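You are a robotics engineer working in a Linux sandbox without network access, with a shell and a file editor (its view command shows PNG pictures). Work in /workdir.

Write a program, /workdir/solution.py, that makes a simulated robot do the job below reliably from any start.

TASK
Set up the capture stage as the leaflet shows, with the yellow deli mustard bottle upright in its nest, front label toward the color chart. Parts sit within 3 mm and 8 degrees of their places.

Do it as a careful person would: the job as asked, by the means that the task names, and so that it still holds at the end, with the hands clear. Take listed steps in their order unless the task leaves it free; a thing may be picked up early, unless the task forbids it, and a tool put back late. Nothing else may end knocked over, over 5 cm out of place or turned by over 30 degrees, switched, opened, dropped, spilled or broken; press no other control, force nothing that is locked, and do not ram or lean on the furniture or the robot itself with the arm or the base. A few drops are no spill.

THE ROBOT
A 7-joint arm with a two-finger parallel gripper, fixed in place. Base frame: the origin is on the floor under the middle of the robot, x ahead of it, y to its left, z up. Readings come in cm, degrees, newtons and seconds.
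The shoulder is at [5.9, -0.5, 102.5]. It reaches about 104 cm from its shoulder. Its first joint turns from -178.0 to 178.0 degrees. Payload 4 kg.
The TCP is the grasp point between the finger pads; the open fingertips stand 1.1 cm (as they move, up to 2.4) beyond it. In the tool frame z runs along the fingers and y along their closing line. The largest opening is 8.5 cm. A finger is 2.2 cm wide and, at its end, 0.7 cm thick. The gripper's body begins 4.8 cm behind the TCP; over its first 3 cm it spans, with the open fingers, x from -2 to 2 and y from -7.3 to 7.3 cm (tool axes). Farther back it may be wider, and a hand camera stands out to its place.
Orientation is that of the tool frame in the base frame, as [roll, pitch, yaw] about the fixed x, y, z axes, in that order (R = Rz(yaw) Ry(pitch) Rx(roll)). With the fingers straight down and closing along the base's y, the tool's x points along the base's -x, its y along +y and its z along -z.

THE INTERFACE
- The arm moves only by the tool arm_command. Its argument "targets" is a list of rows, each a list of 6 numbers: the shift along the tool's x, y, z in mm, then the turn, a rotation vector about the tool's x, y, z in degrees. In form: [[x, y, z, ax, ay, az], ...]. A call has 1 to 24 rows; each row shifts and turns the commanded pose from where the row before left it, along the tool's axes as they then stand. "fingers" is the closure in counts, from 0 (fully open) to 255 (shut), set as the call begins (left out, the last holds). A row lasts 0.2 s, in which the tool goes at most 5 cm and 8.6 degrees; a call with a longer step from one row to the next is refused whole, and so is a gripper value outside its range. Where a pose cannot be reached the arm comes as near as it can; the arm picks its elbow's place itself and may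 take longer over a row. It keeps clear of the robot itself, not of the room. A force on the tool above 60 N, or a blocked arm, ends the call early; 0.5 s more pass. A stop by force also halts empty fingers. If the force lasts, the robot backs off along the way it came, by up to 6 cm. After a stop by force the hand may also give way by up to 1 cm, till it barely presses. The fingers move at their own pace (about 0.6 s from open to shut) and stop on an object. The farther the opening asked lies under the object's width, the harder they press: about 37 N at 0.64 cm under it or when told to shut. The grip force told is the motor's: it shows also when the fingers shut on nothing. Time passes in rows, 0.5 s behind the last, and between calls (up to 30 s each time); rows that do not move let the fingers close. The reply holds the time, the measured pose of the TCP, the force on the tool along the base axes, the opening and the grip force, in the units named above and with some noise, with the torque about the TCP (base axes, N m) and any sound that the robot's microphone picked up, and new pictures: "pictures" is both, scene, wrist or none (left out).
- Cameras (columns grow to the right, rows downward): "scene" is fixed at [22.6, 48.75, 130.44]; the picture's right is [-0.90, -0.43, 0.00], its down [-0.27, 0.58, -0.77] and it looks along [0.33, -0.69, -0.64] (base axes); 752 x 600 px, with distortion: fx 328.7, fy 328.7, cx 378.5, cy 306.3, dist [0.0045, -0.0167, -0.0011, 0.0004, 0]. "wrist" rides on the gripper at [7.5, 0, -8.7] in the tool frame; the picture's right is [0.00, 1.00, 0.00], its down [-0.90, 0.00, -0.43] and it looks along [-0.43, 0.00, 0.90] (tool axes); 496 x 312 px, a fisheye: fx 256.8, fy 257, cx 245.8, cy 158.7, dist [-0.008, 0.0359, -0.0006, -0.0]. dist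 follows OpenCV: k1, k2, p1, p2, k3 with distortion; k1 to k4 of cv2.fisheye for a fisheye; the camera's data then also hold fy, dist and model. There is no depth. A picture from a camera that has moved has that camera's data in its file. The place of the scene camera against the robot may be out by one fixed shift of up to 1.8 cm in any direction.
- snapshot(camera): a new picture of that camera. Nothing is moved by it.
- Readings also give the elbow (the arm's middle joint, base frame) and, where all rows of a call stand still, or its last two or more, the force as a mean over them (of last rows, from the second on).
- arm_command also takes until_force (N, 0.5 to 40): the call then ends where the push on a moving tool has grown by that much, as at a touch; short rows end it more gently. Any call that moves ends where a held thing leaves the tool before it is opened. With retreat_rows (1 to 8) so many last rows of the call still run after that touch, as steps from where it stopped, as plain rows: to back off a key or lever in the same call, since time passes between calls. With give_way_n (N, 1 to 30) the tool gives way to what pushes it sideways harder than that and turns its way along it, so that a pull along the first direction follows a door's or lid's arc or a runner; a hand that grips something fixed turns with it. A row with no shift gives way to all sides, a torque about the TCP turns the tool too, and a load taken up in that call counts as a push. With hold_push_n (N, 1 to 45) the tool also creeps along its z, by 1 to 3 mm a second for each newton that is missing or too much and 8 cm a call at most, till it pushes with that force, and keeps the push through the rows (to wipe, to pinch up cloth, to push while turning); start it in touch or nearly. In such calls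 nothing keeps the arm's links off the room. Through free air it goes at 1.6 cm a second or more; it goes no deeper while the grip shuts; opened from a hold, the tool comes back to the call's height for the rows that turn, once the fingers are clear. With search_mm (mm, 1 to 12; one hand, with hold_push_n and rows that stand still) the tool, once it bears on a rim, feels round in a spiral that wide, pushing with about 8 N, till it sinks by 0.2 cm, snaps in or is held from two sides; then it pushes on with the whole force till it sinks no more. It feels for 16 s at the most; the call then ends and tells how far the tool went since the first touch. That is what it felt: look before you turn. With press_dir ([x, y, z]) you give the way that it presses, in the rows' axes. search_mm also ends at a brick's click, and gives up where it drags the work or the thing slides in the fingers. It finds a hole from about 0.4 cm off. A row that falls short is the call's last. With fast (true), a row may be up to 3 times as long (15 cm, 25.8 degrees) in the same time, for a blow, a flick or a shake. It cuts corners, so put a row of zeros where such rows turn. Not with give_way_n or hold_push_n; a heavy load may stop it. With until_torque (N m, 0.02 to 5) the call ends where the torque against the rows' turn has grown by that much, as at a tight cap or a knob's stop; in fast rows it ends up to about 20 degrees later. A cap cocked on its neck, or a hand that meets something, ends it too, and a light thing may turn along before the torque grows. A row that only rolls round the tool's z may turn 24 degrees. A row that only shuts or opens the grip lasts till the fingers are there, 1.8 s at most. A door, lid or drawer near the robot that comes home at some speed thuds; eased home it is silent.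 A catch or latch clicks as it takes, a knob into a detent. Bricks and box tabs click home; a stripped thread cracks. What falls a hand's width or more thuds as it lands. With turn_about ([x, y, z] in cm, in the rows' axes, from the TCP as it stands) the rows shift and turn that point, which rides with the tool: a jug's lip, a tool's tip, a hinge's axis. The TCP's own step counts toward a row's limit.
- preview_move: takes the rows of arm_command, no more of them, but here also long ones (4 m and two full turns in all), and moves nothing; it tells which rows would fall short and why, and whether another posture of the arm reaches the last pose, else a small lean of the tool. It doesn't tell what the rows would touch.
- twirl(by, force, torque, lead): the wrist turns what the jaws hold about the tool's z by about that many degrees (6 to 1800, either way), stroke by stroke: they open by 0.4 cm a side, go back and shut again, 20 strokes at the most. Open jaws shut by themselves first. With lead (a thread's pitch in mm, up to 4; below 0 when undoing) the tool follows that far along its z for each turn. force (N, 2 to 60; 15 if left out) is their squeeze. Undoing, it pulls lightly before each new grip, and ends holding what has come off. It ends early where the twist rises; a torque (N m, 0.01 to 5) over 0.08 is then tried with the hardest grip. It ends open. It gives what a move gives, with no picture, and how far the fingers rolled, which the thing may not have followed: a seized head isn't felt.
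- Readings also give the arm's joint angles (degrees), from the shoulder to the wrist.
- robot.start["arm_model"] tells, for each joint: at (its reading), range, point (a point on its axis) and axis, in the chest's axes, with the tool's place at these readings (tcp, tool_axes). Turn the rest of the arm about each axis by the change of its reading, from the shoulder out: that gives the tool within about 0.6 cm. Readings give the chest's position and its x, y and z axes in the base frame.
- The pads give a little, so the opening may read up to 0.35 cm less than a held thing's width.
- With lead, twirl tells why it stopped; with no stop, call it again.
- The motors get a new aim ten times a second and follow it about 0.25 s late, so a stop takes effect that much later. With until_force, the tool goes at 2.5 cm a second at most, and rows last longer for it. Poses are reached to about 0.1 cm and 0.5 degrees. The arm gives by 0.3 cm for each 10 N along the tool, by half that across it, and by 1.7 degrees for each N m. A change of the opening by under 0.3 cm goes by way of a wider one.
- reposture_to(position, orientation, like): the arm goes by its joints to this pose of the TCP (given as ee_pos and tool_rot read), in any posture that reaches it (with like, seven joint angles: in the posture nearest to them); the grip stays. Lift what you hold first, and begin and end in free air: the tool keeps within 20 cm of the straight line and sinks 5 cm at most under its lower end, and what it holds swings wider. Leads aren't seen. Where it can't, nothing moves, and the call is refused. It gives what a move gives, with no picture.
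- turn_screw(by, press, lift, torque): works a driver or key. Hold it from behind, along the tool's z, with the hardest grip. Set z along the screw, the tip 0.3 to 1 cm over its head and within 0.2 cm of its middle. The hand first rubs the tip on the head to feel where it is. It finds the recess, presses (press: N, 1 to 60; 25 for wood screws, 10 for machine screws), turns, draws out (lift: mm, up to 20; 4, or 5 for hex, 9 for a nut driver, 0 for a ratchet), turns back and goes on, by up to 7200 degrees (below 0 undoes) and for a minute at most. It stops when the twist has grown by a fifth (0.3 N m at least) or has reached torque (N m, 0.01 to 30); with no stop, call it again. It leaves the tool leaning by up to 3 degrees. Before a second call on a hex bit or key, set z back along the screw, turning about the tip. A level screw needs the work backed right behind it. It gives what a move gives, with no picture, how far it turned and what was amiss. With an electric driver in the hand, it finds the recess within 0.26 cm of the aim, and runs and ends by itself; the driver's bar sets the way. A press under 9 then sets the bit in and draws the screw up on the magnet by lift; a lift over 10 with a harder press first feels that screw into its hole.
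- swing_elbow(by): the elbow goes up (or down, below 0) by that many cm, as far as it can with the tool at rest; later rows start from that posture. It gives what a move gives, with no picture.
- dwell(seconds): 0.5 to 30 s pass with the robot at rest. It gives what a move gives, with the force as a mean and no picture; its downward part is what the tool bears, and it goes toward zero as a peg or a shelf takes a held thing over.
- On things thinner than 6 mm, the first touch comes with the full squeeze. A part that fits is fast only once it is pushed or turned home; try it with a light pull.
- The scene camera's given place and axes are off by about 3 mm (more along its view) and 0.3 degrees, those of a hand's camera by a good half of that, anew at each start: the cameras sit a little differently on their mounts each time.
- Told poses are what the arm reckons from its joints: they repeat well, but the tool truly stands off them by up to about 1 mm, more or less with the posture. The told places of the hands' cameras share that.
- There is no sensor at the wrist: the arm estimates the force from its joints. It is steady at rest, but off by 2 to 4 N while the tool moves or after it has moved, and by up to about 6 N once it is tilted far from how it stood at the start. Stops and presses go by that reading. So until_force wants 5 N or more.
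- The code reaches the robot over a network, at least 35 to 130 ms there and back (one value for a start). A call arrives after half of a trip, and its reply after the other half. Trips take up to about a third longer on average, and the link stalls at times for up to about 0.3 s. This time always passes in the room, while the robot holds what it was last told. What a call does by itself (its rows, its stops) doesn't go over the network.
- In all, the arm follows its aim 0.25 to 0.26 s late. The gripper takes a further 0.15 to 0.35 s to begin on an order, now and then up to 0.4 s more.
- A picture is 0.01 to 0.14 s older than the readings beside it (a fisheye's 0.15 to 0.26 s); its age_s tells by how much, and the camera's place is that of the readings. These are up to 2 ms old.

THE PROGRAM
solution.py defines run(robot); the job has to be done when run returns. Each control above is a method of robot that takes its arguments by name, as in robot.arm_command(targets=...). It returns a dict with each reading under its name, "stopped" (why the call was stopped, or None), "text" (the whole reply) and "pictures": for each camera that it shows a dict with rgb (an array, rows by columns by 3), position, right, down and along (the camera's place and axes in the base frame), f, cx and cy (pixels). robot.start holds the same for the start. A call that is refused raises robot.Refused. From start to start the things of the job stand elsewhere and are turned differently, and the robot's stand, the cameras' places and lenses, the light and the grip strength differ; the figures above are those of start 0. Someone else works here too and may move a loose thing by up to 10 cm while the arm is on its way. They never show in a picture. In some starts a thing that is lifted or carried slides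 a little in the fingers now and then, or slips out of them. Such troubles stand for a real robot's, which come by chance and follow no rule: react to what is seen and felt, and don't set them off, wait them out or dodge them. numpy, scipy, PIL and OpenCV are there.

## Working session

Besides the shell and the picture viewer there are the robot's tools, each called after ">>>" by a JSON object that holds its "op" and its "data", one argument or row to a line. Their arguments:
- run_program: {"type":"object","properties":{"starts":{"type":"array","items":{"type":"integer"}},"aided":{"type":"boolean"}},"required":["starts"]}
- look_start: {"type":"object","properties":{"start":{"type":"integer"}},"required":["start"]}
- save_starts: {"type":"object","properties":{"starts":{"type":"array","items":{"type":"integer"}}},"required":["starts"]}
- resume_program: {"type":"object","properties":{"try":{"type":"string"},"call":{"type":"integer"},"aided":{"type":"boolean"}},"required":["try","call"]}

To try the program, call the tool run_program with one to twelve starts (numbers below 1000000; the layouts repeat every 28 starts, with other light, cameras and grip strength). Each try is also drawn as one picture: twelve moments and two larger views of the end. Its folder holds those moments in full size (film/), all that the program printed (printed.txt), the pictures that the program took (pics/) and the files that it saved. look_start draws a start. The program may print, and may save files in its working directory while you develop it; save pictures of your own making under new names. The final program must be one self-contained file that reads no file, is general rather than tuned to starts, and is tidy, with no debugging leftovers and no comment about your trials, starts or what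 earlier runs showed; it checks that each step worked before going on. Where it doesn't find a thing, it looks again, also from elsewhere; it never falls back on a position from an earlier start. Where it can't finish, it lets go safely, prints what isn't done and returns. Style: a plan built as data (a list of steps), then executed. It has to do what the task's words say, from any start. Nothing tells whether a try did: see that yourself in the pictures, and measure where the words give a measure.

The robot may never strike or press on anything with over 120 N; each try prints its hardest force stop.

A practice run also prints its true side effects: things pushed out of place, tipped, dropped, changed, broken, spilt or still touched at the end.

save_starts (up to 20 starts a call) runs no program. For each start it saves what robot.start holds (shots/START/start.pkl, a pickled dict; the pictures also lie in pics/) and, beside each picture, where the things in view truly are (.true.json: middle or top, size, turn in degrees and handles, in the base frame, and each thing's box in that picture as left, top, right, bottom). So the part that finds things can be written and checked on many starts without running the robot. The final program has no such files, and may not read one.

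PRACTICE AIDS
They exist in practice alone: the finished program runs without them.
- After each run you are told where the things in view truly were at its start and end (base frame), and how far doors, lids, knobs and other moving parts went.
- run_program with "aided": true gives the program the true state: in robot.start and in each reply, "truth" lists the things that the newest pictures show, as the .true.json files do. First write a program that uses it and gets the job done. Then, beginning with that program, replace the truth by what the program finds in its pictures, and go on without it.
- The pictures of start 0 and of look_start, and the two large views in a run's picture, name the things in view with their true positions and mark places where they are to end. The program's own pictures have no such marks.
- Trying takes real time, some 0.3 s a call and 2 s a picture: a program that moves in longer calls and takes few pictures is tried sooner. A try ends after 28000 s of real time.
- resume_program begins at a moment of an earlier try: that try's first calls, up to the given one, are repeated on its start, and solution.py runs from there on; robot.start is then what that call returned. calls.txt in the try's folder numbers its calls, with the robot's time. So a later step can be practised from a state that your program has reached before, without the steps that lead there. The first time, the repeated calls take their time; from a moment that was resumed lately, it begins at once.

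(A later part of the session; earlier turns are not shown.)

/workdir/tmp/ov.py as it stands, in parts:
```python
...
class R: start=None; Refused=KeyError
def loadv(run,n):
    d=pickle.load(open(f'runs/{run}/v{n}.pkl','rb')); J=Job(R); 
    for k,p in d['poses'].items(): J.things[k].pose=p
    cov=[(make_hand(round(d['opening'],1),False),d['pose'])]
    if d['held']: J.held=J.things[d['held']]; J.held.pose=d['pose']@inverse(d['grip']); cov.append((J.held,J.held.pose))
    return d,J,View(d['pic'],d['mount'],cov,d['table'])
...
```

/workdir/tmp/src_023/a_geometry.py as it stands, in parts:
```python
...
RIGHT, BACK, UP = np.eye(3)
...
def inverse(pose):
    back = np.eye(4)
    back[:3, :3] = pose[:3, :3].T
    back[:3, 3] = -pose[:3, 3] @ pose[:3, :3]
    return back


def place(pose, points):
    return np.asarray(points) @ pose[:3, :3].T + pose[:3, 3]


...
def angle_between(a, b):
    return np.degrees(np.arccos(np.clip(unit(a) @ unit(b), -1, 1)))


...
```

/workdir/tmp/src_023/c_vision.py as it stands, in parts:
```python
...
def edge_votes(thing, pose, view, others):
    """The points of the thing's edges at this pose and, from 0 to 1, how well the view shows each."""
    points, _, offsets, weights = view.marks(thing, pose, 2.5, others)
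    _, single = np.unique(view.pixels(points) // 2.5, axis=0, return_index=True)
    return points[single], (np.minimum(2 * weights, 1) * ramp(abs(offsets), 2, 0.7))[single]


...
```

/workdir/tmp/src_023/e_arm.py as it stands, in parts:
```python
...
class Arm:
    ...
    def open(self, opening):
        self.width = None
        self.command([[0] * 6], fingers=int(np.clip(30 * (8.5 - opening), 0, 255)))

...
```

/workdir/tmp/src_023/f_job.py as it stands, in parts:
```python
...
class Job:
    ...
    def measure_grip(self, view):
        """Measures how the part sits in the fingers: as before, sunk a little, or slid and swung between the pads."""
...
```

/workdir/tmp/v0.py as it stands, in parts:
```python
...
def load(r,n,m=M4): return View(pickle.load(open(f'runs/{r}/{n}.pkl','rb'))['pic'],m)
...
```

View /workdir/runs/023_start56/film.png

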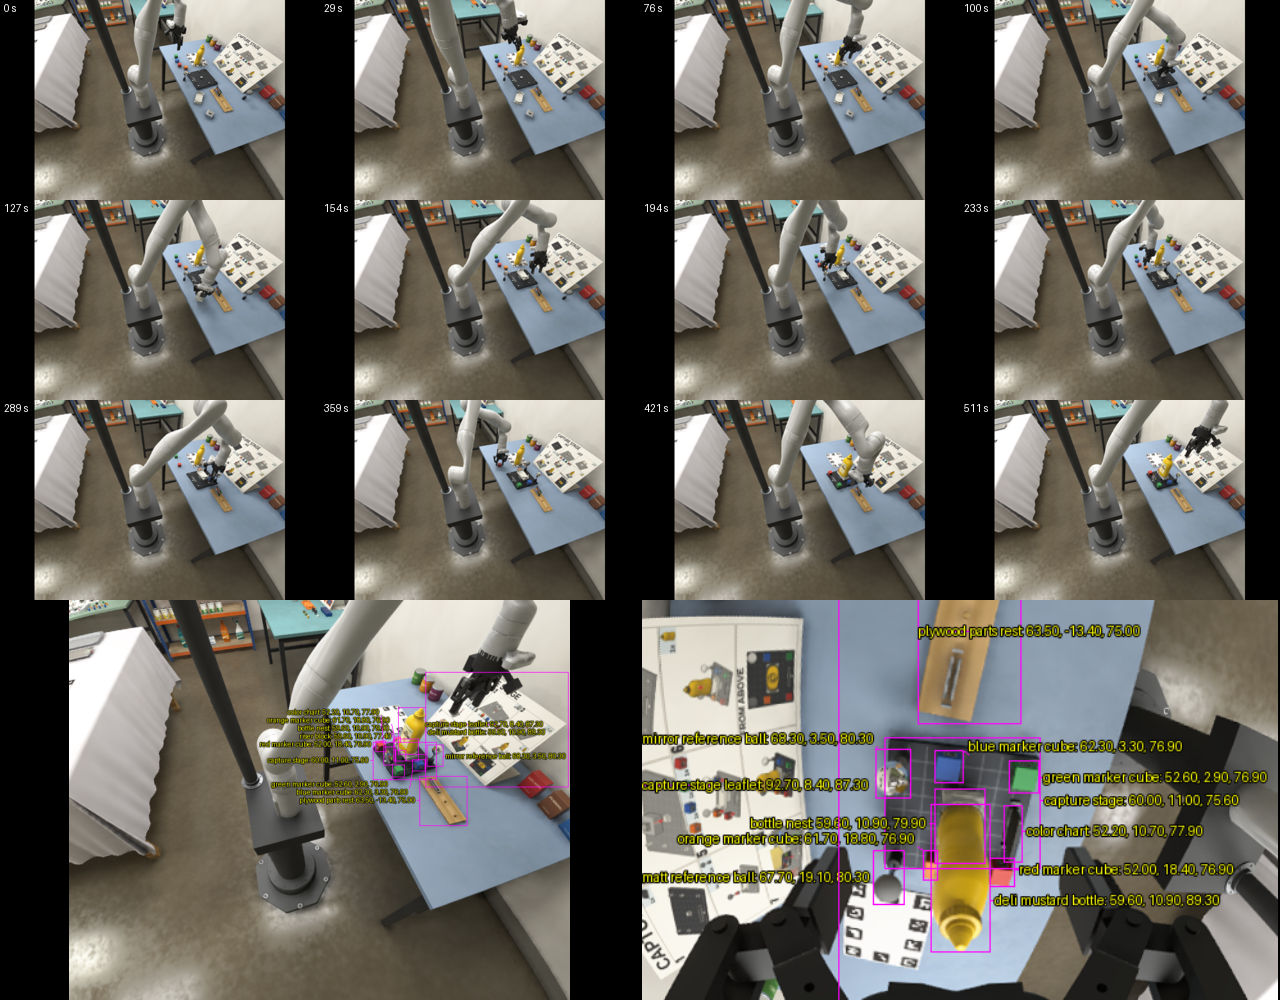

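```bash
cd /workdir && ls runs | head -30; ls runs/001*/pics | head -30; ls -la tmp | grep -i leaf; ls *.png 2>/dev/null
```

```text
002_start1
004_start4
005_start18
006_start4
007_start4
008_start4
009_start4
010_start4
011_start0
011_start11
011_start13
011_start14
011_start17
011_start21
011_start22
011_start25
011_start5
011_start7
011_start8
011_start9
012_start0
013_start0
014_start1
014_start2
014_start3
014_start4
014_start5
014_start6
015_start5
016_start2
-rw-r--r-- 1 agent agent      35 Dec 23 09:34 leaf.py
-rw-r--r-- 1 agent agent     955 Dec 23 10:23 leaf2.pyls: cannot access 'runs/001*/pics': No such file or directory
```

```bash
cd /workdir && cat tmp/leaf2.py; ls runs/002_start1/pics runs/004_start4/pics runs/005_start18/pics | head -80; cat runs/002_start1/solution.py | head -60
```

```text
exec(open('tmp/v0.py').read())
import glob
ims=[];ALL={}
for s in range(28):
    d=pickle.load(open(f'shots/{s}/start.pkl','rb'))
    T={}
    for f in glob.glob(f'shots/{s}/pics/*.true.json'):
        j=json.load(open(f)); 
        for t in (j if isinstance(j,list) else j.get('things',j.get('truth'))): T[t['name']]=t
    ALL[s]=T
    L=T['capture stage']
    P=shift(L['centre'][0]+33,L['centre'][1],74)@turn(z=-90)@shift(y=-9.65)@turn(x=63)
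    u,v=np.meshgrid(np.linspace(-27,27,280),np.linspace(31,-4,200))
    V=View(d['pictures']['scene'])
    uv=V.pixels(place(P,np.dstack([u,v,0*u]))).astype(np.float32)
    im=cv2.remap(d['pictures']['scene']['rgb'],uv[...,0],uv[...,1],cv2.INTER_CUBIC)[:,:,::-1].copy()
    cv2.putText(im,str(s),(230,20),0,.7,(0,0,255),2); ims.append(im)
cv2.imwrite('tmp/a.png',np.vstack([np.hstack(ims[i:i+7]) for i in range(0,28,7)]))
pickle.dump(ALL,open('tmp/alltruth.pkl','wb'))
print({s:len(T) for s,T in ALL.items()})
runs/002_start1/pics:
000_scene.json
000_scene.png
000_wrist.json
000_wrist.png

runs/004_start4/pics:
000_scene.json
000_scene.png
000_wrist.json
000_wrist.png
003_wrist.json
003_wrist.png
005_wrist.json
005_wrist.png
008_wrist.json
008_wrist.png
010_wrist.json
010_wrist.png
012_wrist.json
012_wrist.png
014_wrist.json
014_wrist.png
017_wrist.json
017_wrist.png
019_wrist.json
019_wrist.png
021_wrist.json
021_wrist.png
024_wrist.json
024_wrist.png

runs/005_start18/pics:
000_scene.json
000_scene.png
000_wrist.json
000_wrist.png
001_scene.json
001_scene.png
003_wrist.json
003_wrist.png
005_wrist.json
005_wrist.png
008_wrist.json
008_wrist.png
010_wrist.json
010_wrist.png
012_wrist.json
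012_wrist.png
015_wrist.json
015_wrist.png
017_wrist.json
017_wrist.png
019_wrist.json
019_wrist.png
022_wrist.json
022_wrist.png
024_wrist.json
024_wrist.png
026_wrist.json
026_wrist.pngcat: runs/002_start1/solution.py: No such file or directory
```

```bash
cd /workdir && python3 - <<'E'
import cv2,glob,numpy as np
fs=sorted(glob.glob('runs/004_start4/pics/*_wrist.png'))[1:]+sorted(glob.glob('runs/005_start18/pics/*_wrist.png'))[1:]
ims=[]
for f in fs[:20]:
    im=cv2.imread(f); im=cv2.resize(im,None,fx=.6,fy=.6); cv2.putText(im,f[5:8]+f[-14:-10],(3,15),0,.5,(0,0,255),1); ims.append(im)
while len(ims)%4: ims.append(ims[0]*0)
cv2.imwrite('tmp/a.png',np.vstack([np.hstack(ims[i:i+4]) for i in range(0,len(ims),4)]))
E
```

```text
(no output)
```

View /workdir/tmp/a.png

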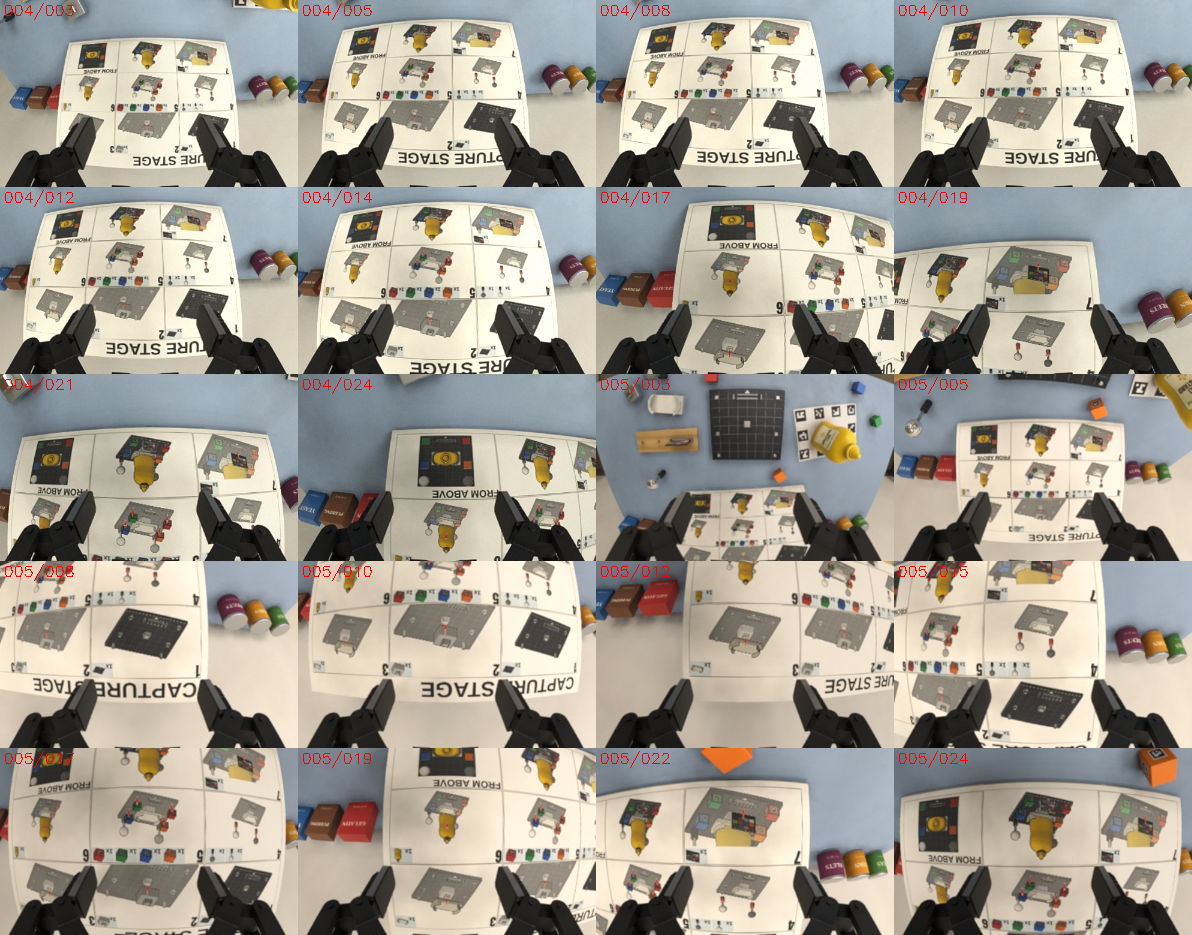

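```bash
cd /workdir && python3 - <<'E'
import cv2,glob,numpy as np
def g(f,x0,y0,x1,y1,s):
    im=cv2.imread(f)[y0:y1,x0:x1][::-1,::-1]; return cv2.resize(im,(600,450),interpolation=cv2.INTER_CUBIC)
a=g('runs/004_start4/pics/024_wrist.png',170,90,320,202,4)
b=g('runs/005_start18/pics/022_wrist.png',170,60,370,210,4)
c=g('runs/004_start4/pics/021_wrist.png',160,90,340,225,4)
d=g('runs/005_start18/pics/017_wrist.png',150,60,350,210,4)
cv2.imwrite('tmp/a.png',np.vstack([np.hstack([a,b]),np.hstack([c,d])]))
E
```

```text
(no output)
```

View /workdir/tmp/a.png

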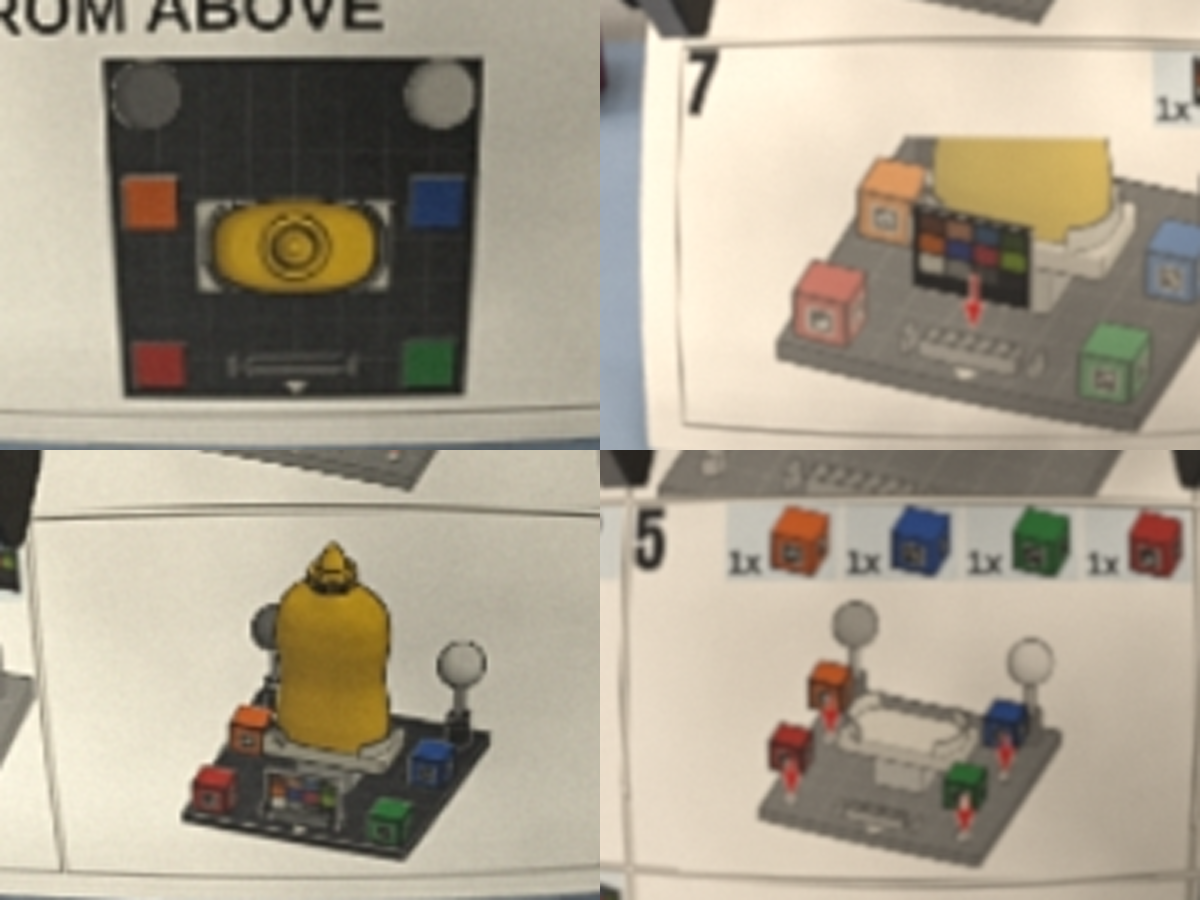

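```bash
cd /workdir && cat tmp/raw.py; grep -n "look\|check_all" runs/023_start58/log.txt | tail -6; grep -n "look\|check_all" runs/023_start60/log.txt | tail -5
```

```text
# raw pictures side by side: RUN:n,n,.. RUN:n ...
import sys,pickle,cv2,numpy as np
ims=[]
for a in sys.argv[1:]:
    run,ns=a.split(':')
    for n in ns.split(','):
        im=pickle.load(open(f'runs/{run}/v{n}.pkl','rb'))['pic']['rgb'][:,:,::-1].copy(); cv2.putText(im,f'{run[-2:]}:{n}',(5,20),0,.6,(0,0,255),2); ims.append(im)
while len(ims)%3: ims.append(ims[0]*0)
cv2.imwrite('tmp/a.png',np.vstack([np.hstack(ims[i:i+3]) for i in range(0,len(ims),3)]))
212:[265 432s c41] look 58 [51.72 11.07 81.28] J [ -8  39 -34 110  46  34 124] op 6.4
218:[272 441s c41] look 59 [51.81 11.02 84.26] J [-11  37 -38 108  42  39 127] op 7.28
220:[272 441s c41] >> check_all 
221:[276 447s c41] look 60 [ 46.35  10.94 101.92] J [-30   6 -55 114  23  42 142] op 8.48
222:[278 452s c42] look 61 [ 57.76  24.69 101.88] J [ 30  48 -20  45  36 102  58] op 8.48
223:[281 460s c42] look 62 [ 62.72  -2.65 101.94] J [-14  45   3  49 -24  97 -65] op 8.48
236:[299 527s c53] look 65 [50.67 13.   84.16] J [ -5  35 -34 109  39  38 126] op 7.28
238:[299 527s c53] >> check_all 
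239:[303 533s c54] look 66 [ 45.23  13.02 101.91] J [-19   5 -48 114  23  43 137] op 8.53
240:[305 537s c54] look 67 [ 56.62  26.55 101.92] J [ 32  49 -20  44  35 103  57] op 8.53
241:[308 546s c55] look 68 [ 61.39  -0.7  101.98] J [-12  42   4  55 -25  94 -65] op 8.53
```

```bash
cd /workdir && python3 - <<'E'
import pickle,cv2,numpy as np
ims=[]
for run,ns in (('023_start58',(60,61,62)),('023_start60',(66,67,68))):
    for n in ns:
        im=pickle.load(open(f'runs/{run}/v{n}.pkl','rb'))['pic']['rgb'][:,:,::-1][0:260,120:380][::-1,::-1]
        ims.append(cv2.resize(im,None,fx=2,fy=2,interpolation=cv2.INTER_CUBIC))
cv2.imwrite('tmp/a.png',np.vstack([np.hstack(ims[:3]),np.hstack(ims[3:])]))
E
```

```text
(no output)
```

View /workdir/tmp/a.png

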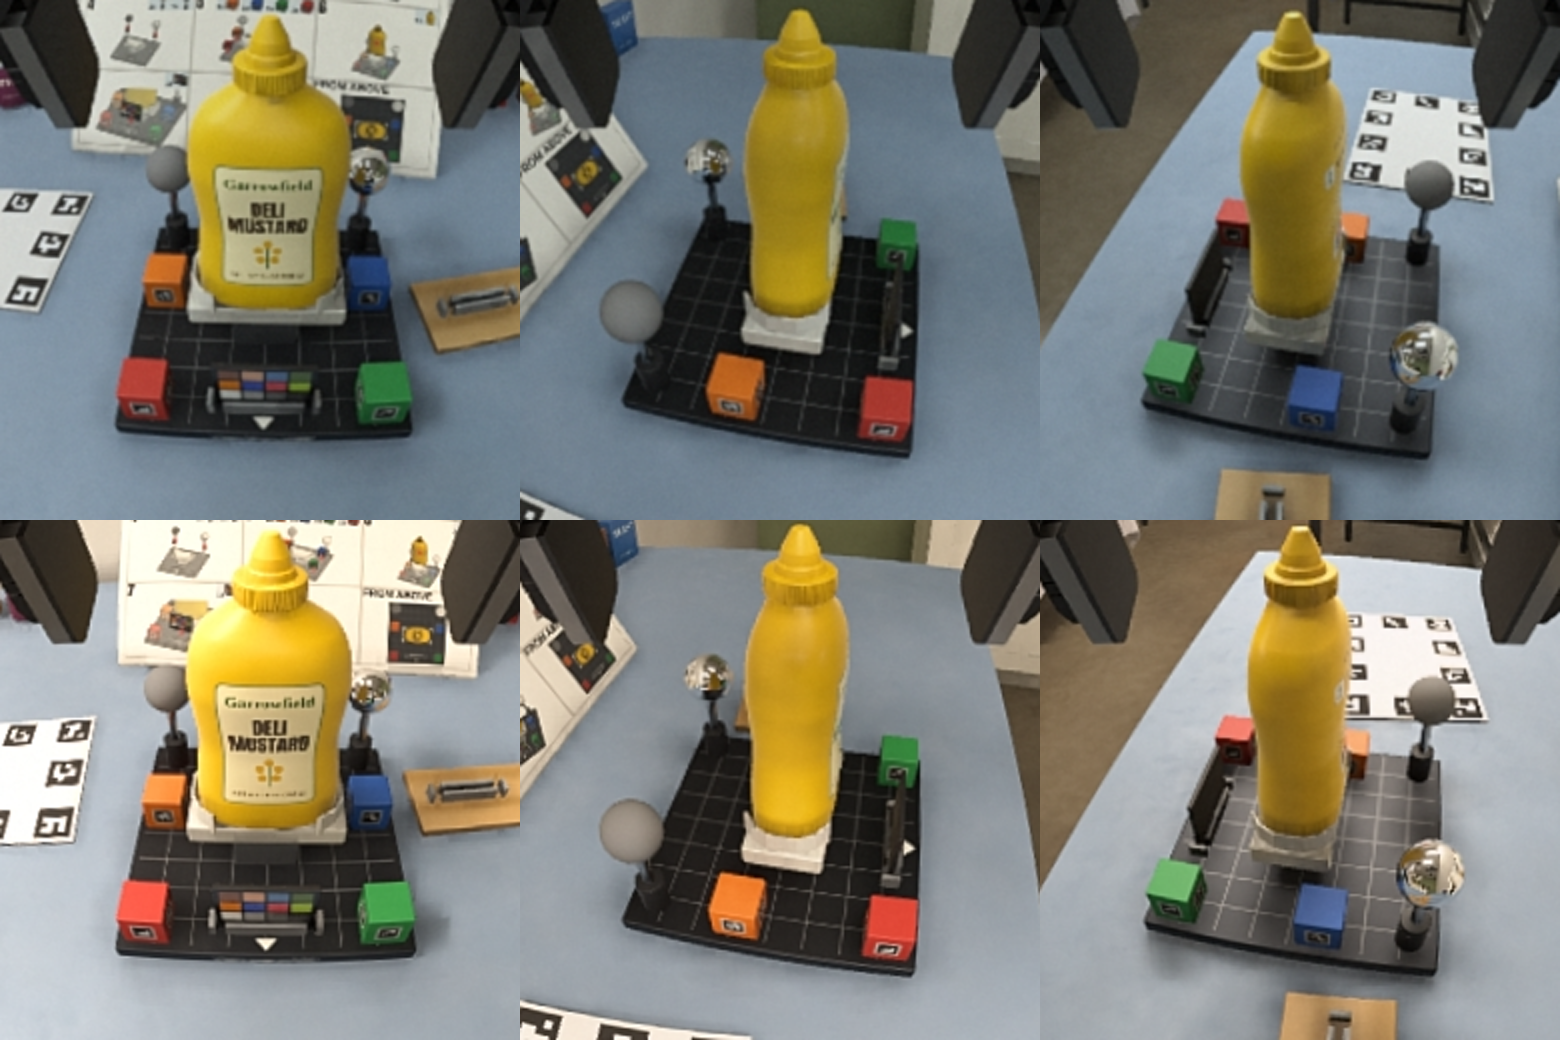

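```bash
cd /workdir && awk -F'[[ ]' '$2>=258 && $2<=298' runs/023_start56/log.txt | cut -c1-170; echo; grep -n "bottle" runs/022_start43/log.txt | cut -c1-150 | head
```

```text
[258 437s c84] look 56 [62.95 -7.54 83.8 ] J [-26  45 -30  87  30  45 163] op 8.0
[258 437s c84] confirm chart True [63.66 -7.45 74.9 ] like 0.70 lead 1.09 err [-0.04 -0.05  0.  ] yaw 0.2 tilt 0.0/0
[260 440s c84]   feel True [-0.01  0.03  0.03] [-0.1   0.    0.19] F [-1.9, -2.2, 0.6]
[261 441s c84]   feel True [ 0.01 -0.01  0.01] [-0.2  -0.09  0.17] F [-0.5, -1.6, 0.5]
[263 443s c84]   closed 6.4 21.1
[265 446s c84] look 57 [63.11 -7.42 81.03] J [-25  48 -29  88  32  42 161] op 6.4
[265 446s c84]   grip True votes 0.92/216 in tool [-0.36 -0.02  1.47] err [ 0.02 -0.07  0.04] yaw 0.1 tilt 0.3/0
[265 446s c85]   way 21 top 88.9 swing 4 strain 0.0 roll 187->163
[268 453s c85] look 58 [51.58 10.55 82.75] J [ -4  35 -27 110  36  32 135] op 6.4
[268 453s c85]   grip True votes 0.90/216 in tool [-0.36 -0.02  1.47] err [ 0.01 -0.06 -0.03] yaw -0.1 tilt 0.2/0
[268 453s c85]   stage [60.09 10.92 73.99] -87.80
[270 455s c85] look 59 [51.68 10.6  81.23] J [ -3  37 -25 111  37  30 134] op 6.4
[270 455s c86]   grip True votes 0.77/219 in tool [-0.18 -0.04  1.9 ] err [-0.09 -0.02  0.1 ] yaw 0.5 tilt 0.3/0
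[270 455s c86]   stage [60.08 10.97 73.99] -87.51
[272 458s c86] look 60 [51.78 10.64 81.74] J [ -4  37 -27 110  36  32 136] op 6.4
[272 458s c86]   grip True votes 0.87/217 in tool [-0.18 -0.04  1.9 ] err [-0.11 -0.07  0.1 ] yaw 0.6 tilt 0.4/0
[272 458s c86]   stage [60.07 10.97 73.99] -87.70
[274 460s c86]   feel True [ 0.02  0.01 -0.03] [ 0.27  0.13 -0.24] F [-0.7, -0.4, 0.4]
[275 461s c86] STOP stopped in row 4: the force on the tool changed by as much as was asked; the commanded pose now lies on the row's line, as far along as the tool got [
[275 461s c86]   feel False [-0.02  0.03  1.3 ] [ 0.27  0.23 -0.24] F [-1.9, -0.7, 1.1]
[277 463s c86] look 61 [51.74 10.71 81.71] J [ -4  37 -26 110  37  31 135] op 6.4
[277 463s c86]   grip True votes 0.89/221 in tool [-0.18 -0.04  1.9 ] err [-0.04 -0.01  0.08] yaw 0.5 tilt 0.2/0
[277 463s c86]   stage [60.06 10.96 73.99] -87.76
[279 465s c86]   feel True [0.07 0.02 0.02] [ 0.08 -0.18 -0.22] F [-0.4, -1.9, 0.2]
[280 467s c86] STOP stopped in row 5: the force on the tool changed by as much as was asked; the commanded pose now lies on the row's line, as far along as the tool got [
[280 467s c86]   feel False [-0.03  0.02  1.22] [0.16 0.33 0.3 ] F [-0.2, -0.5, -1.0]
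[282 469s c86] look 62 [51.86 10.69 81.74] J [ -4  37 -26 110  37  31 134] op 6.4
[282 469s c86]   grip True votes 0.91/219 in tool [-0.18 -0.04  1.9 ] err [-0.12 -0.03  0.11] yaw 0.1 tilt 0.2/0
[282 469s c86]   stage [60.06 10.95 73.99] -87.81
[284 471s c86]   feel True [ 0.01 -0.03 -0.03] [ 0.08 -0.18 -0.06] F [0.4, 0.3, -0.2]
[285 473s c86] STOP stopped in row 4: the force on the tool changed by as much as was asked; the commanded pose now lies on the row's line, as far along as the tool got [
[285 473s c86]   feel False [ 0.02 -0.02  1.37] [0.08 0.02 0.24] F [-1.1, 0.0, 1.5]
[287 474s c86] look 63 [51.95 10.67 81.74] J [ -4  37 -27 110  37  32 135] op 6.4
[287 474s c86]   grip True votes 0.91/219 in tool [-0.13 -0.02  1.9 ] err [-0.09 -0.04  0.09] yaw 0.2 tilt 0.2/0
[287 474s c86]   stage [60.03 10.94 73.99] -87.81
[289 477s c86]   feel True [-0.02 -0.04 -0.  ] [-0.41  0.28  0.06] F [0.8, -0.1, 1.1]
[290 478s c86] STOP stopped in row 4: the force on the tool changed by as much as was asked; the commanded pose now lies on the row's line, as far along as the tool got [
[290 478s c86]   feel False [0.11 0.03 1.41] [-0.2   0.09  0.19] F [0.1, 0.5, 1.1]
[292 480s c86] look 64 [51.75 10.75 81.69] J [ -4  36 -26 111  38  30 134] op 6.4
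[292 480s c87]   grip True votes 0.92/217 in tool [-0.19 -0.01  1.9 ] err [-0.11 -0.04  0.16] yaw 0.2 tilt 1.0/1
[292 480s c87]   stage [60.07 10.97 73.99] -87.60
[294 482s c87]   feel True [-0.03 -0.   -0.03] [-0.21  0.15 -0.27] F [-1.8, -0.6, 1.3]
[295 484s c87]   feel True [-0.01 -0.06  0.3 ] [ 0.1  -0.14  0.18] F [-2.2, -1.5, 7.0]

14:[16 36s c4] search bottle True [64.38 46.72 74.4 ] like 0.84 lead 0.58 err [-0.12  0.02  0.  ] yaw -0.2 tilt 0.0/0
205:[250 434s c48] MOVE bottle True cost 5.0 w 3.66 roll 118 spin 172->-48 lean [  0. -25.]->[ -0. -25.] [64.43 46.58 74.4 ] -> [59.51 27.28 79.98]
207:[257 451s c49] confirm bottle True [64.42 46.69 74.4 ] like 0.86 lead 0.30 err [-0.08 -0.01 -0.  ] yaw -0.8 tilt 0.0/0
274:[319 559s c63] SITS bottle True [0.27 0.71] like 0.85 err [-0.28 -0.24 -0.02] yaw 0.1 tilt 0.0/0
300:[357 637s c67] SITS bottle True [0.28 0.86] like 0.79 err [-0.27 -0.22 -0.03] yaw 0.0 tilt 0.0/0
```

```bash
cd /workdir && cat > tmp/acc.py <<'E'
# stage-relative true end errors from the last views' truth (aided runs)
import sys,glob,pickle,re,numpy as np
P={'riser':(0,-.5,90),'nest':(0,-.5,180),'matt ball':(-7.8,8,0),'mirror ball':(7.8,8,0),'orange cube':(-7.8,2,90),'blue cube':(7.8,2,90),'green cube':(7.8,-7.8,90),'red cube':(-7.8,-7.8,90),'bottle':(0,-.5,360),'chart':(0,-7.8,360)}
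for r in sys.argv[1:]:
  for d in sorted(glob.glob(f'runs/{r}_start*')):
    ns=sorted(int(re.findall(r'v(\d+)\.pkl',f)[0]) for f in glob.glob(d+'/v*.pkl'))
    T={}
    for n in ns[-4:]: T.update(pickle.load(open(f'{d}/v{n}.pkl','rb'))['truth'])
    if 'stage' not in T: continue
    s=T['stage']; a=np.radians(s['yaw']); R=np.array([[np.cos(a),np.sin(a)],[-np.sin(a),np.cos(a)]])
    out=[]
    for k,(x,y,per) in P.items():
        if k not in T: out.append(k+' ?'); continue
        e=R@(np.array(T[k]['centre'][:2])-s['centre'][:2])-(x,y); ey=(T[k]['yaw']-s['yaw']+per/2)%per-per/2 if per else 0
        if np.hypot(*e)>0.16 or abs(ey)>2 or T[k]['tilt']>0: out.append(f"{k} {e.round(2)} yaw {ey:.0f} tilt {T[k]['tilt']}")
    print(d[5:],'; '.join(out))
E
python3 tmp/acc.py 021 022 023; awk -F'[[ ]' '$2>=257 && $2<=322' runs/022_start43/log.txt | grep -v "STOP\|stage" | cut -c1-140
```

```text
021_start13 mirror ball [ 0.15 -0.09] yaw 0 tilt 0
021_start24 red cube [ 0.14 -0.13] yaw 0 tilt 0
021_start29 
021_start32 
021_start35 
021_start36 
021_start37 
021_start39 
022_start40 
022_start42 
022_start43 bottle [-0.08  0.2 ] yaw 0 tilt 0
022_start44 
022_start45 bottle [-0.  0.] yaw 3 tilt 0
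022_start46 
022_start47 blue cube [-41.56 -15.09] yaw 36 tilt 0; green cube [-52.18  15.06] yaw -38 tilt 0; red cube [-13.99  -4.27] yaw 25 tilt 0; bottle [-21.63   3.85] yaw -91 tilt 0; chart [17.59 14.22] yaw 4 tilt 0
022_start53 
023_start47 
023_start56 
023_start57 
023_start58 
023_start59 
023_start60 
023_start61 green cube [-0.18 -0.01] yaw 0 tilt 0; red cube [-0.11  0.18] yaw -1 tilt 0
023_start62 
[257 451s c49] look 55 [63.77 46.71 96.77] J [ 38  60 -38  35  55  82 112] op 5.32
[257 451s c49] confirm bottle True [64.42 46.69 74.4 ] like 0.86 lead 0.30 err [-0.08 -0.01 -0.  ] yaw -0.8 tilt 0.0/0
[259 454s c49]   feel True [ 0.01 -0.03  0.03] [ 0.09 -0.01 -0.07] F [0.2, 0.4, 1.5]
[260 455s c49]   feel True [0.04 0.02 0.02] [ 0.18 -0.03 -0.03] F [-0.2, 0.8, 2.2]
[262 458s c49]   closed 3.81 36.4
[264 460s c49] look 56 [63.72 46.84 93.97] J [ 37  60 -37  40  55  78 109] op 3.71
[264 460s c50]   grip True votes 0.76/179 in tool [ 2.84 -0.46  7.23] err [-0.28 -0.07  0.52] yaw 4.5 tilt 3.3/3
[264 460s c50]   way 38 top 101.7 swing -225 strain 2.0 roll 119->-73
[268 472s c50] look 57 [ 59.62  27.07 101.03] J [ 10  54 -23  34  -4 101 -80] op 3.71
[268 472s c51]   grip True votes 0.73/161 in tool [ 1.84 -0.32  7.62] err [ 0.14 -0.31  0.51] yaw 3.2 tilt 9.1/9
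[270 476s c52] look 58 [59.5  26.97 99.62] J [ 13  50 -20  42   2  95 -78] op 3.71
[270 476s c53]   grip True votes 0.78/161 in tool [ 1.84 -0.35  7.62] err [ 0.14 -0.18  0.48] yaw 3.2 tilt 0.4/1
[272 480s c53]   feel True [0.02 0.02 0.01] [-0.04 -0.07 -0.02] F [-0.5, -1.2, -3.1]
[273 482s c53]   feel False [ 0.03 -0.05  0.72] [-0.04 -0.07 -0.02] F [-0.4, -0.4, -1.8]
[275 485s c53] look 59 [59.57 27.07 99.62] J [ 14  50 -20  42   2  95 -78] op 3.71
[275 485s c54]   grip True votes 0.79/161 in tool [ 1.86 -0.3   7.62] err [ 0.12 -0.18  0.58] yaw 2.8 tilt 0.1/1
[277 488s c54]   feel True [ 0.02 -0.08 -0.08] [0.2  0.06 0.08] F [-0.4, -0.8, -3.4]
[278 491s c54]   feel False [0.03 0.04 0.73] [-0.25 -0.18  0.1 ] F [-0.3, -0.9, -2.5]
[280 494s c54] look 60 [59.56 27.05 99.59] J [ 14  51 -19  40   1  96 -78] op 3.71
[280 494s c56]   grip True votes 0.78/165 in tool [ 1.86 -0.3   7.62] err [ 0.14 -0.21  0.55] yaw 3.1 tilt 0.4/0
[282 497s c56]   feel True [-0.01 -0.   -0.04] [-0.25 -0.18 -0.01] F [-1.2, -0.2, -4.8]
[283 500s c56]   feel False [-0.01 -0.07  0.73] [-0.17 -0.12 -0.11] F [-0.2, 0.4, -2.6]
[285 502s c56] look 61 [59.84 27.07 99.56] J [ 14  51 -19  40   1  96 -78] op 3.71
[285 502s c57]   grip True votes 0.81/160 in tool [ 1.86 -0.3   7.62] err [ 0.15 -0.24  0.52] yaw 3.0 tilt 0.3/1
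[287 506s c57]   feel True [ 0.02 -0.01 -0.02] [-0.23 -0.04 -0.09] F [-0.3, -0.5, -4.6]
[288 509s c57]   feel False [0.05 0.01 0.75] [-0.23 -0.04  0.41] F [-1.2, -0.8, -1.7]
[290 511s c57] look 62 [59.64 27.26 99.55] J [ 14  50 -19  41   1  95 -78] op 3.71
[290 511s c58]   grip True votes 0.79/162 in tool [ 1.86 -0.3   7.62] err [ 0.1  -0.23  0.51] yaw 3.0 tilt 0.4/1
[292 515s c59]   feel True [-0.02  0.02  0.01] [ 0.02  0.28 -0.15] F [-0.4, 0.2, -4.0]
[293 518s c59]   feel False [ 0.   -0.05  0.73] [ 0.25 -0.16 -0.07] F [0.0, 0.0, -2.1]
[295 520s c59] look 63 [59.44 27.35 99.59] J [ 15  50 -18  41   1  95 -78] op 3.71
[295 520s c60]   grip True votes 0.78/163 in tool [ 1.86 -0.3   7.62] err [ 0.09 -0.18  0.55] yaw 3.5 tilt 0.2/1
[297 524s c60]   feel True [-0.04 -0.02  0.04] [-0.26  0.31 -0.1 ] F [-1.3, -1.3, -4.4]
[298 526s c60]   feel False [ 0.04 -0.04  0.73] [-0.08  0.08 -0.08] F [0.2, 0.6, -1.8]
[300 529s c60] look 64 [59.36 27.18 99.57] J [ 15  50 -18  42   0  95 -78] op 3.71
[300 529s c61]   grip True votes 0.76/161 in tool [ 1.86 -0.3   7.62] err [ 0.09 -0.18  0.53] yaw 3.0 tilt 0.2/1
[302 532s c61]   feel True [-0.02  0.02 -0.04] [ 0.3   0.26 -0.09] F [-1.0, 0.3, -4.1]
[303 535s c61]   feel False [0.02 0.07 0.74] [-0.09 -0.06 -0.09] F [-0.1, -0.7, -1.2]
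[305 538s c61] look 65 [59.54 26.88 99.59] J [ 14  50 -17  42   0  95 -77] op 3.71
[305 538s c63]   grip True votes 0.80/164 in tool [ 1.86 -0.3   7.62] err [ 0.18 -0.18  0.55] yaw 3.0 tilt 0.1/1
[307 541s c63]   feel True [ 0.07  0.05 -0.  ] [0.14 0.13 0.31] F [0.3, 0.3, -6.6]
[308 544s c63]   feel False [0.14 0.03 1.01] [ 0.6  -0.74  0.16] F [1.9, 0.5, -1.3]
[310 546s c63] look 66 [59.52 26.91 99.57] J [ 15  51 -17  40   0  97 -78] op 3.67
[310 546s c63]   grip True votes 0.91/158 in tool [ 1.89 -0.08  8.19] err [ 0.1  -0.17  0.27] yaw 0.4 tilt 2.0/2
[312 548s c63] look 67 [ 60.    27.31 100.24] J [ 15  51 -17  38   0  97 -75] op 3.67
[312 548s c63]   grip True votes 0.95/161 in tool [ 1.85 -0.02  8.42] err [ 0.01 -0.19  0.03] yaw 0.4 tilt 1.0/1
[314 550s c63]   feel True [0.05 0.01 0.03] [-0.25 -0.1   0.37] F [0.7, -0.9, -4.6]
[315 553s c63]   feel True [-0.02 -0.1   0.22] [-0.03  0.11 -0.13] F [-1.7, -0.7, 1.8]
[319 559s c63] look 68 [ 60.14  27.1  102.7 ] J [ 15  51 -17  34   0 101 -74] op 4.44
[319 559s c63] SITS bottle True [0.27 0.71] like 0.85 err [-0.28 -0.24 -0.02] yaw 0.1 tilt 0.0/0
[319 559s c63] MOVE chart True cost 2.6 w 6.4 roll 167 spin 180->177 lean [  0. -10.]->[  0. -10.] [62.96  8.89 74.9 ] -> [52.23 27.53 75.38
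```

```bash
cd /workdir && cat tmp/b3.py; cat tmp/t24.py; cat tmp/base.py; python3 tmp/b3.py 022_start43:56 022_start43:58 022_start43:67
```

```text
exec(open('tmp/b2.py').read().split("ims=[]")[0])
ims=[]
for a in sys.argv[1:]:
    run,n=a.split(':'); d,J,v=loadv(run,n); t=J.held; T=d['truth'][t.name]
    class A: pose=d['pose']
    J.arm=A; J.grip=J.first_grip=d['grip']; P=t.pose; pads=A.pose@shift(z=1)
    Q=fit(t,P,[v],[],np.array([.3,.1,.3,.5,2,2]),pads,(4,2.5,1.5))
    try: J.measure_grip(v)
    except Trouble: pass
    q=A.pose@inverse(J.grip)
    ims.append(np.vstack([draw(v,t,Q,P,'before'),draw(v,t,q,P,'got')]))
cv2.imwrite('tmp/a.png',np.hstack(ims))
# in-hand measurement on logged looks of balls: as run
exec(open('tmp/t9.py').read().split("cases=[]")[0])
cases=[]
for f in sorted(sum((glob.glob(f'runs/{r}_start*/') for r in sys.argv[2:]),[])):
    n=1
    while os.path.exists(f+f'v{n}.pkl'):
        d=pickle.load(open(f+f'v{n}.pkl','rb'))
        if d['held'] and sys.argv[1] in d['held'] and d['held'] in d['truth']: cases.append((f.split('/')[1],n))
        n+=1
def first(run,n):
    while True:
        d=pickle.load(open(f'runs/{run}/v{n}.pkl','rb')); p=pickle.load(open(f'runs/{run}/v{n-1}.pkl','rb'))
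        if not p['held']: return d['grip']
        n-=1
E=[]
for run,n in cases:
    d,J,v=loadv(run,n); t=J.held; T=d['truth'][t.name]
    class A: pose=d['pose']
    J.arm=A; J.grip=d['grip']; J.first_grip=first(run,n); J.first_grip=J.grip if np.allclose(J.grip,J.first_grip) else J.first_grip; t0=time.time(); b=t.pose
    try: J.measure_grip(v)
    except Trouble: print(run,n,t.name,'TROUBLE',T['tilt'],place(b,t.middle)-T['centre']); continue
    q=A.pose@inverse(J.grip); e=place(q,t.middle)-T['centre']; tl=angle_between(q[:3,2],UP); dt=time.time()-t0
    E.append((np.linalg.norm(e),abs(tl-T['tilt']),dt))
    if np.linalg.norm(e)>.28 or abs(tl-T['tilt'])>2 or gap(t,q,b)[1]>3: print(run,n,t.name,e,f"tilt {tl:.1f}/{T['tilt']} moved",np.array(gap(t,q,b)),f'{dt:.1f}s')
E=np.array(E); print(len(E),np.median(E,0),np.percentile(E,90,0),E[:,2].mean())
import pickle,glob,time
for f in sorted(glob.glob('src/*.py')): exec(compile(open(f).read(),f,'exec'))
NAMES={'capture stage':'stage','riser block':'riser','bottle nest':'nest','deli mustard bottle':'bottle','color chart':'chart','matt reference ball':'matt ball','mirror reference ball':'mirror ball','plywood parts rest':'parts rest','small marker board':'marker board','capture stage leaflet':'leaflet',**{f'{c} marker cube':f'{c} cube' for c in ('red','green','blue','orange')}}
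def tpose(t): return shift(*t['centre'][:2],t['foot_top_z'][0])@turn(z=t['yaw'])
GOOD=(0,5,8,9,11,13,14,17,21,22)
def ld(s,n,run='011'): return pickle.load(open(f'runs/{run}_start{s}/{n}.pkl','rb'))
```

View /workdir/tmp/a.png

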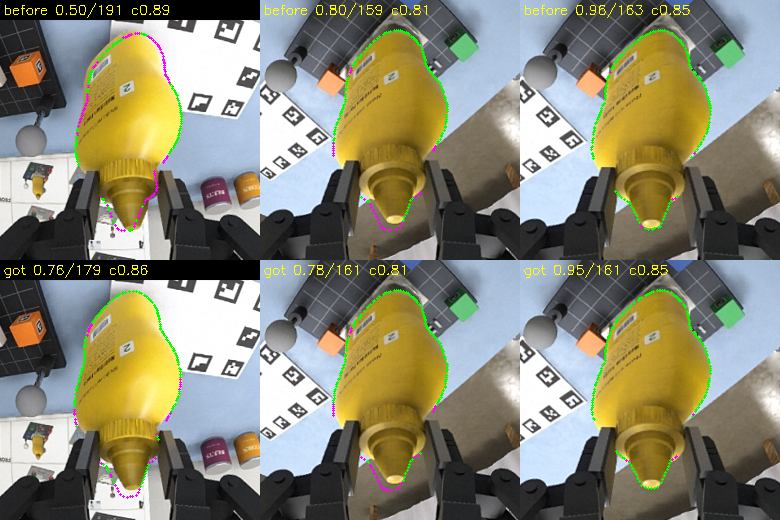

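```bash
cd /workdir && cat tmp/t9.py | head -30; cat > tmp/t31.py <<'E'
exec(open('tmp/t9.py').read().split("cases=[]")[0])
def first(run,n):
    while True:
        d=pickle.load(open(f'runs/{run}/v{n}.pkl','rb')); p=pickle.load(open(f'runs/{run}/v{n-1}.pkl','rb'))
        if not p['held']: return d['grip']
        n-=1
for a in sys.argv[1:]:
    run,n=a.split(':'); n=int(n); d,J,v=loadv(run,n); t=J.held; T=d['truth'][t.name]
    class A: pose=d['pose']
    J.arm=A; J.grip=d['grip']; J.first_grip=first(run,n); J.first_grip=J.grip if np.allclose(J.grip,J.first_grip) else J.first_grip
    _fit=fit; R=[]
    def fit(th,pose,views,o,play,frame,reaches):
        q=_fit(th,pose,views,o,play,frame,reaches); vt=edge_votes(th,q,views[0],[])[1]
        R.append((vt.mean(),len(vt),place(inverse(A.pose)@pose,th.middle),place(inverse(A.pose)@q,th.middle),place(q,th.middle)-T['centre'],angle_between(q[:3,2],UP))); return q
    J.measure_grip(v); fit=_fit
    print(a,'first',place(inverse(J.first_grip),t.middle),'true',place(inverse(A.pose),T['centre']),T['tilt'],'got',place(inverse(J.grip),t.middle))
    for i in sorted(range(len(R)),key=lambda i:-R[i][0])[:10]: print(i,f'{R[i][0]:.2f}',*R[i][1:5],f'{R[i][5]:.1f}')
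E
python3 tmp/t31.py 022_start43:56 022_start43:58
```

```text
# in-hand measurement under wrong priors
exec(open('tmp/ov.py').read().split("if __name__")[0])
import os
np.set_printoptions(suppress=True,precision=2,linewidth=200)
def truepose(t,T,near):
    if T['tilt']>3: return None
    P=shift(*T['centre'])@turn(z=T['yaw'])@shift(*-t.middle)
    return nearest_twin(t,P,near) if t.symmetry else shift(*T['centre']-place(near,t.middle))@near
cases=[]
for f in sorted(glob.glob(f'runs/{sys.argv[1]}_start*/')):
    n=1
    while os.path.exists(f+f'v{n}.pkl'):
        d=pickle.load(open(f+f'v{n}.pkl','rb'))
        if d['held'] and d['held'] in d['truth']: cases.append((f.split('/')[1],n))
        n+=1
cases=cases[int(sys.argv[2])::int(sys.argv[3])]
stat=collections.defaultdict(list); rng=np.random.default_rng(0); t0=time.time()
for run,n in cases:
    d,J,v=loadv(run,n); t=J.held; T=d['truth'][t.name]
    class A: pose=d['pose']
    J.arm=A; P=truepose(t,T,t.pose); pads=A.pose@shift(z=1)
    pri={'asrun':t.pose}
    if P is not None:
        pri['small']=shift(z=.33)@P
        pri['swing']=pads@shift(rng.normal(0,.2),0,-.3)@turn(y=rng.choice([-1,1])*rng.uniform(8,25))@inverse(pads)@P
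        pri['big']=pads@shift(rng.uniform(-1.8,1.8),0,-rng.uniform(.5,1.5))@inverse(pads)@P
    for k,p in pri.items():
        J.grip=J.first_grip=inverse(p)@A.pose; v.covers[-1]=(t,p)
        try: J.measure_grip(v)
        except Trouble: print(run,n,t.name,k,'TROUBLE'); stat[t.name.split()[-1],k].append((9,9,9)); continue
022_start43:56 first [ 2.92 -0.14  7.74] true [ 2.81 -0.35  7.81] 3 got [ 2.84 -0.46  7.23]
42 0.76 179 [ 2.87 -0.55  8.24] [ 2.84 -0.46  7.23] [-0.28 -0.07  0.52] 3.3
37 0.75 181 [ 2.77 -0.94  7.74] [ 2.84 -0.46  7.21] [-0.29 -0.07  0.53] 3.4
38 0.75 183 [ 2.87 -0.55  7.74] [ 2.85 -0.46  7.19] [-0.3  -0.07  0.54] 3.4
15 0.75 186 [ 2.92 -0.14  8.44] [ 2.84 -0.46  7.2 ] [-0.29 -0.07  0.54] 3.3
16 0.74 188 [ 2.92 -0.14  9.24] [ 2.83 -0.45  7.26] [-0.27 -0.07  0.49] 3.2
2 0.74 182 [ 2.92 -0.14  8.04] [ 2.84 -0.46  7.18] [-0.3  -0.07  0.56] 3.3
14 0.72 177 [ 1.92 -0.14  9.24] [ 2.56 -0.22  7.93] [ 0.3   0.09 -0.  ] 3.5
4 0.64 192 [ 3.83 -0.14  7.56] [ 2.88 -0.46  7.41] [-0.25 -0.08  0.33] 3.2
13 0.64 184 [ 1.92 -0.14  8.44] [ 2.64 -0.3   7.66] [0.1  0.03 0.21] 4.0
39 0.60 186 [2.91 0.26 7.74] [ 2.67 -0.33  7.54] [0.02 0.02 0.31] 4.1Traceback (most recent call last):
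  File "/workdir/tmp/t31.py", line 8, in <module>
    run,n=a.split(':'); n=int(n); d,J,v=loadv(run,n); t=J.held; T=d['truth'][t.name]
                                        ~~~~~^^^^^^^
  File "<string>", line 5, in loadv
  File "src/f_job.py", line 68, in __init__
    self.arm = Arm(robot)
               ~~~^^^^^^^
  File "src/e_arm.py", line 17, in __init__
    self.robot, self.reading = robot, robot.start
                                      ^^^^^^^^^^^
AttributeError: 'list' object has no attribute 'start'. Did you mean: 'sort'?
```

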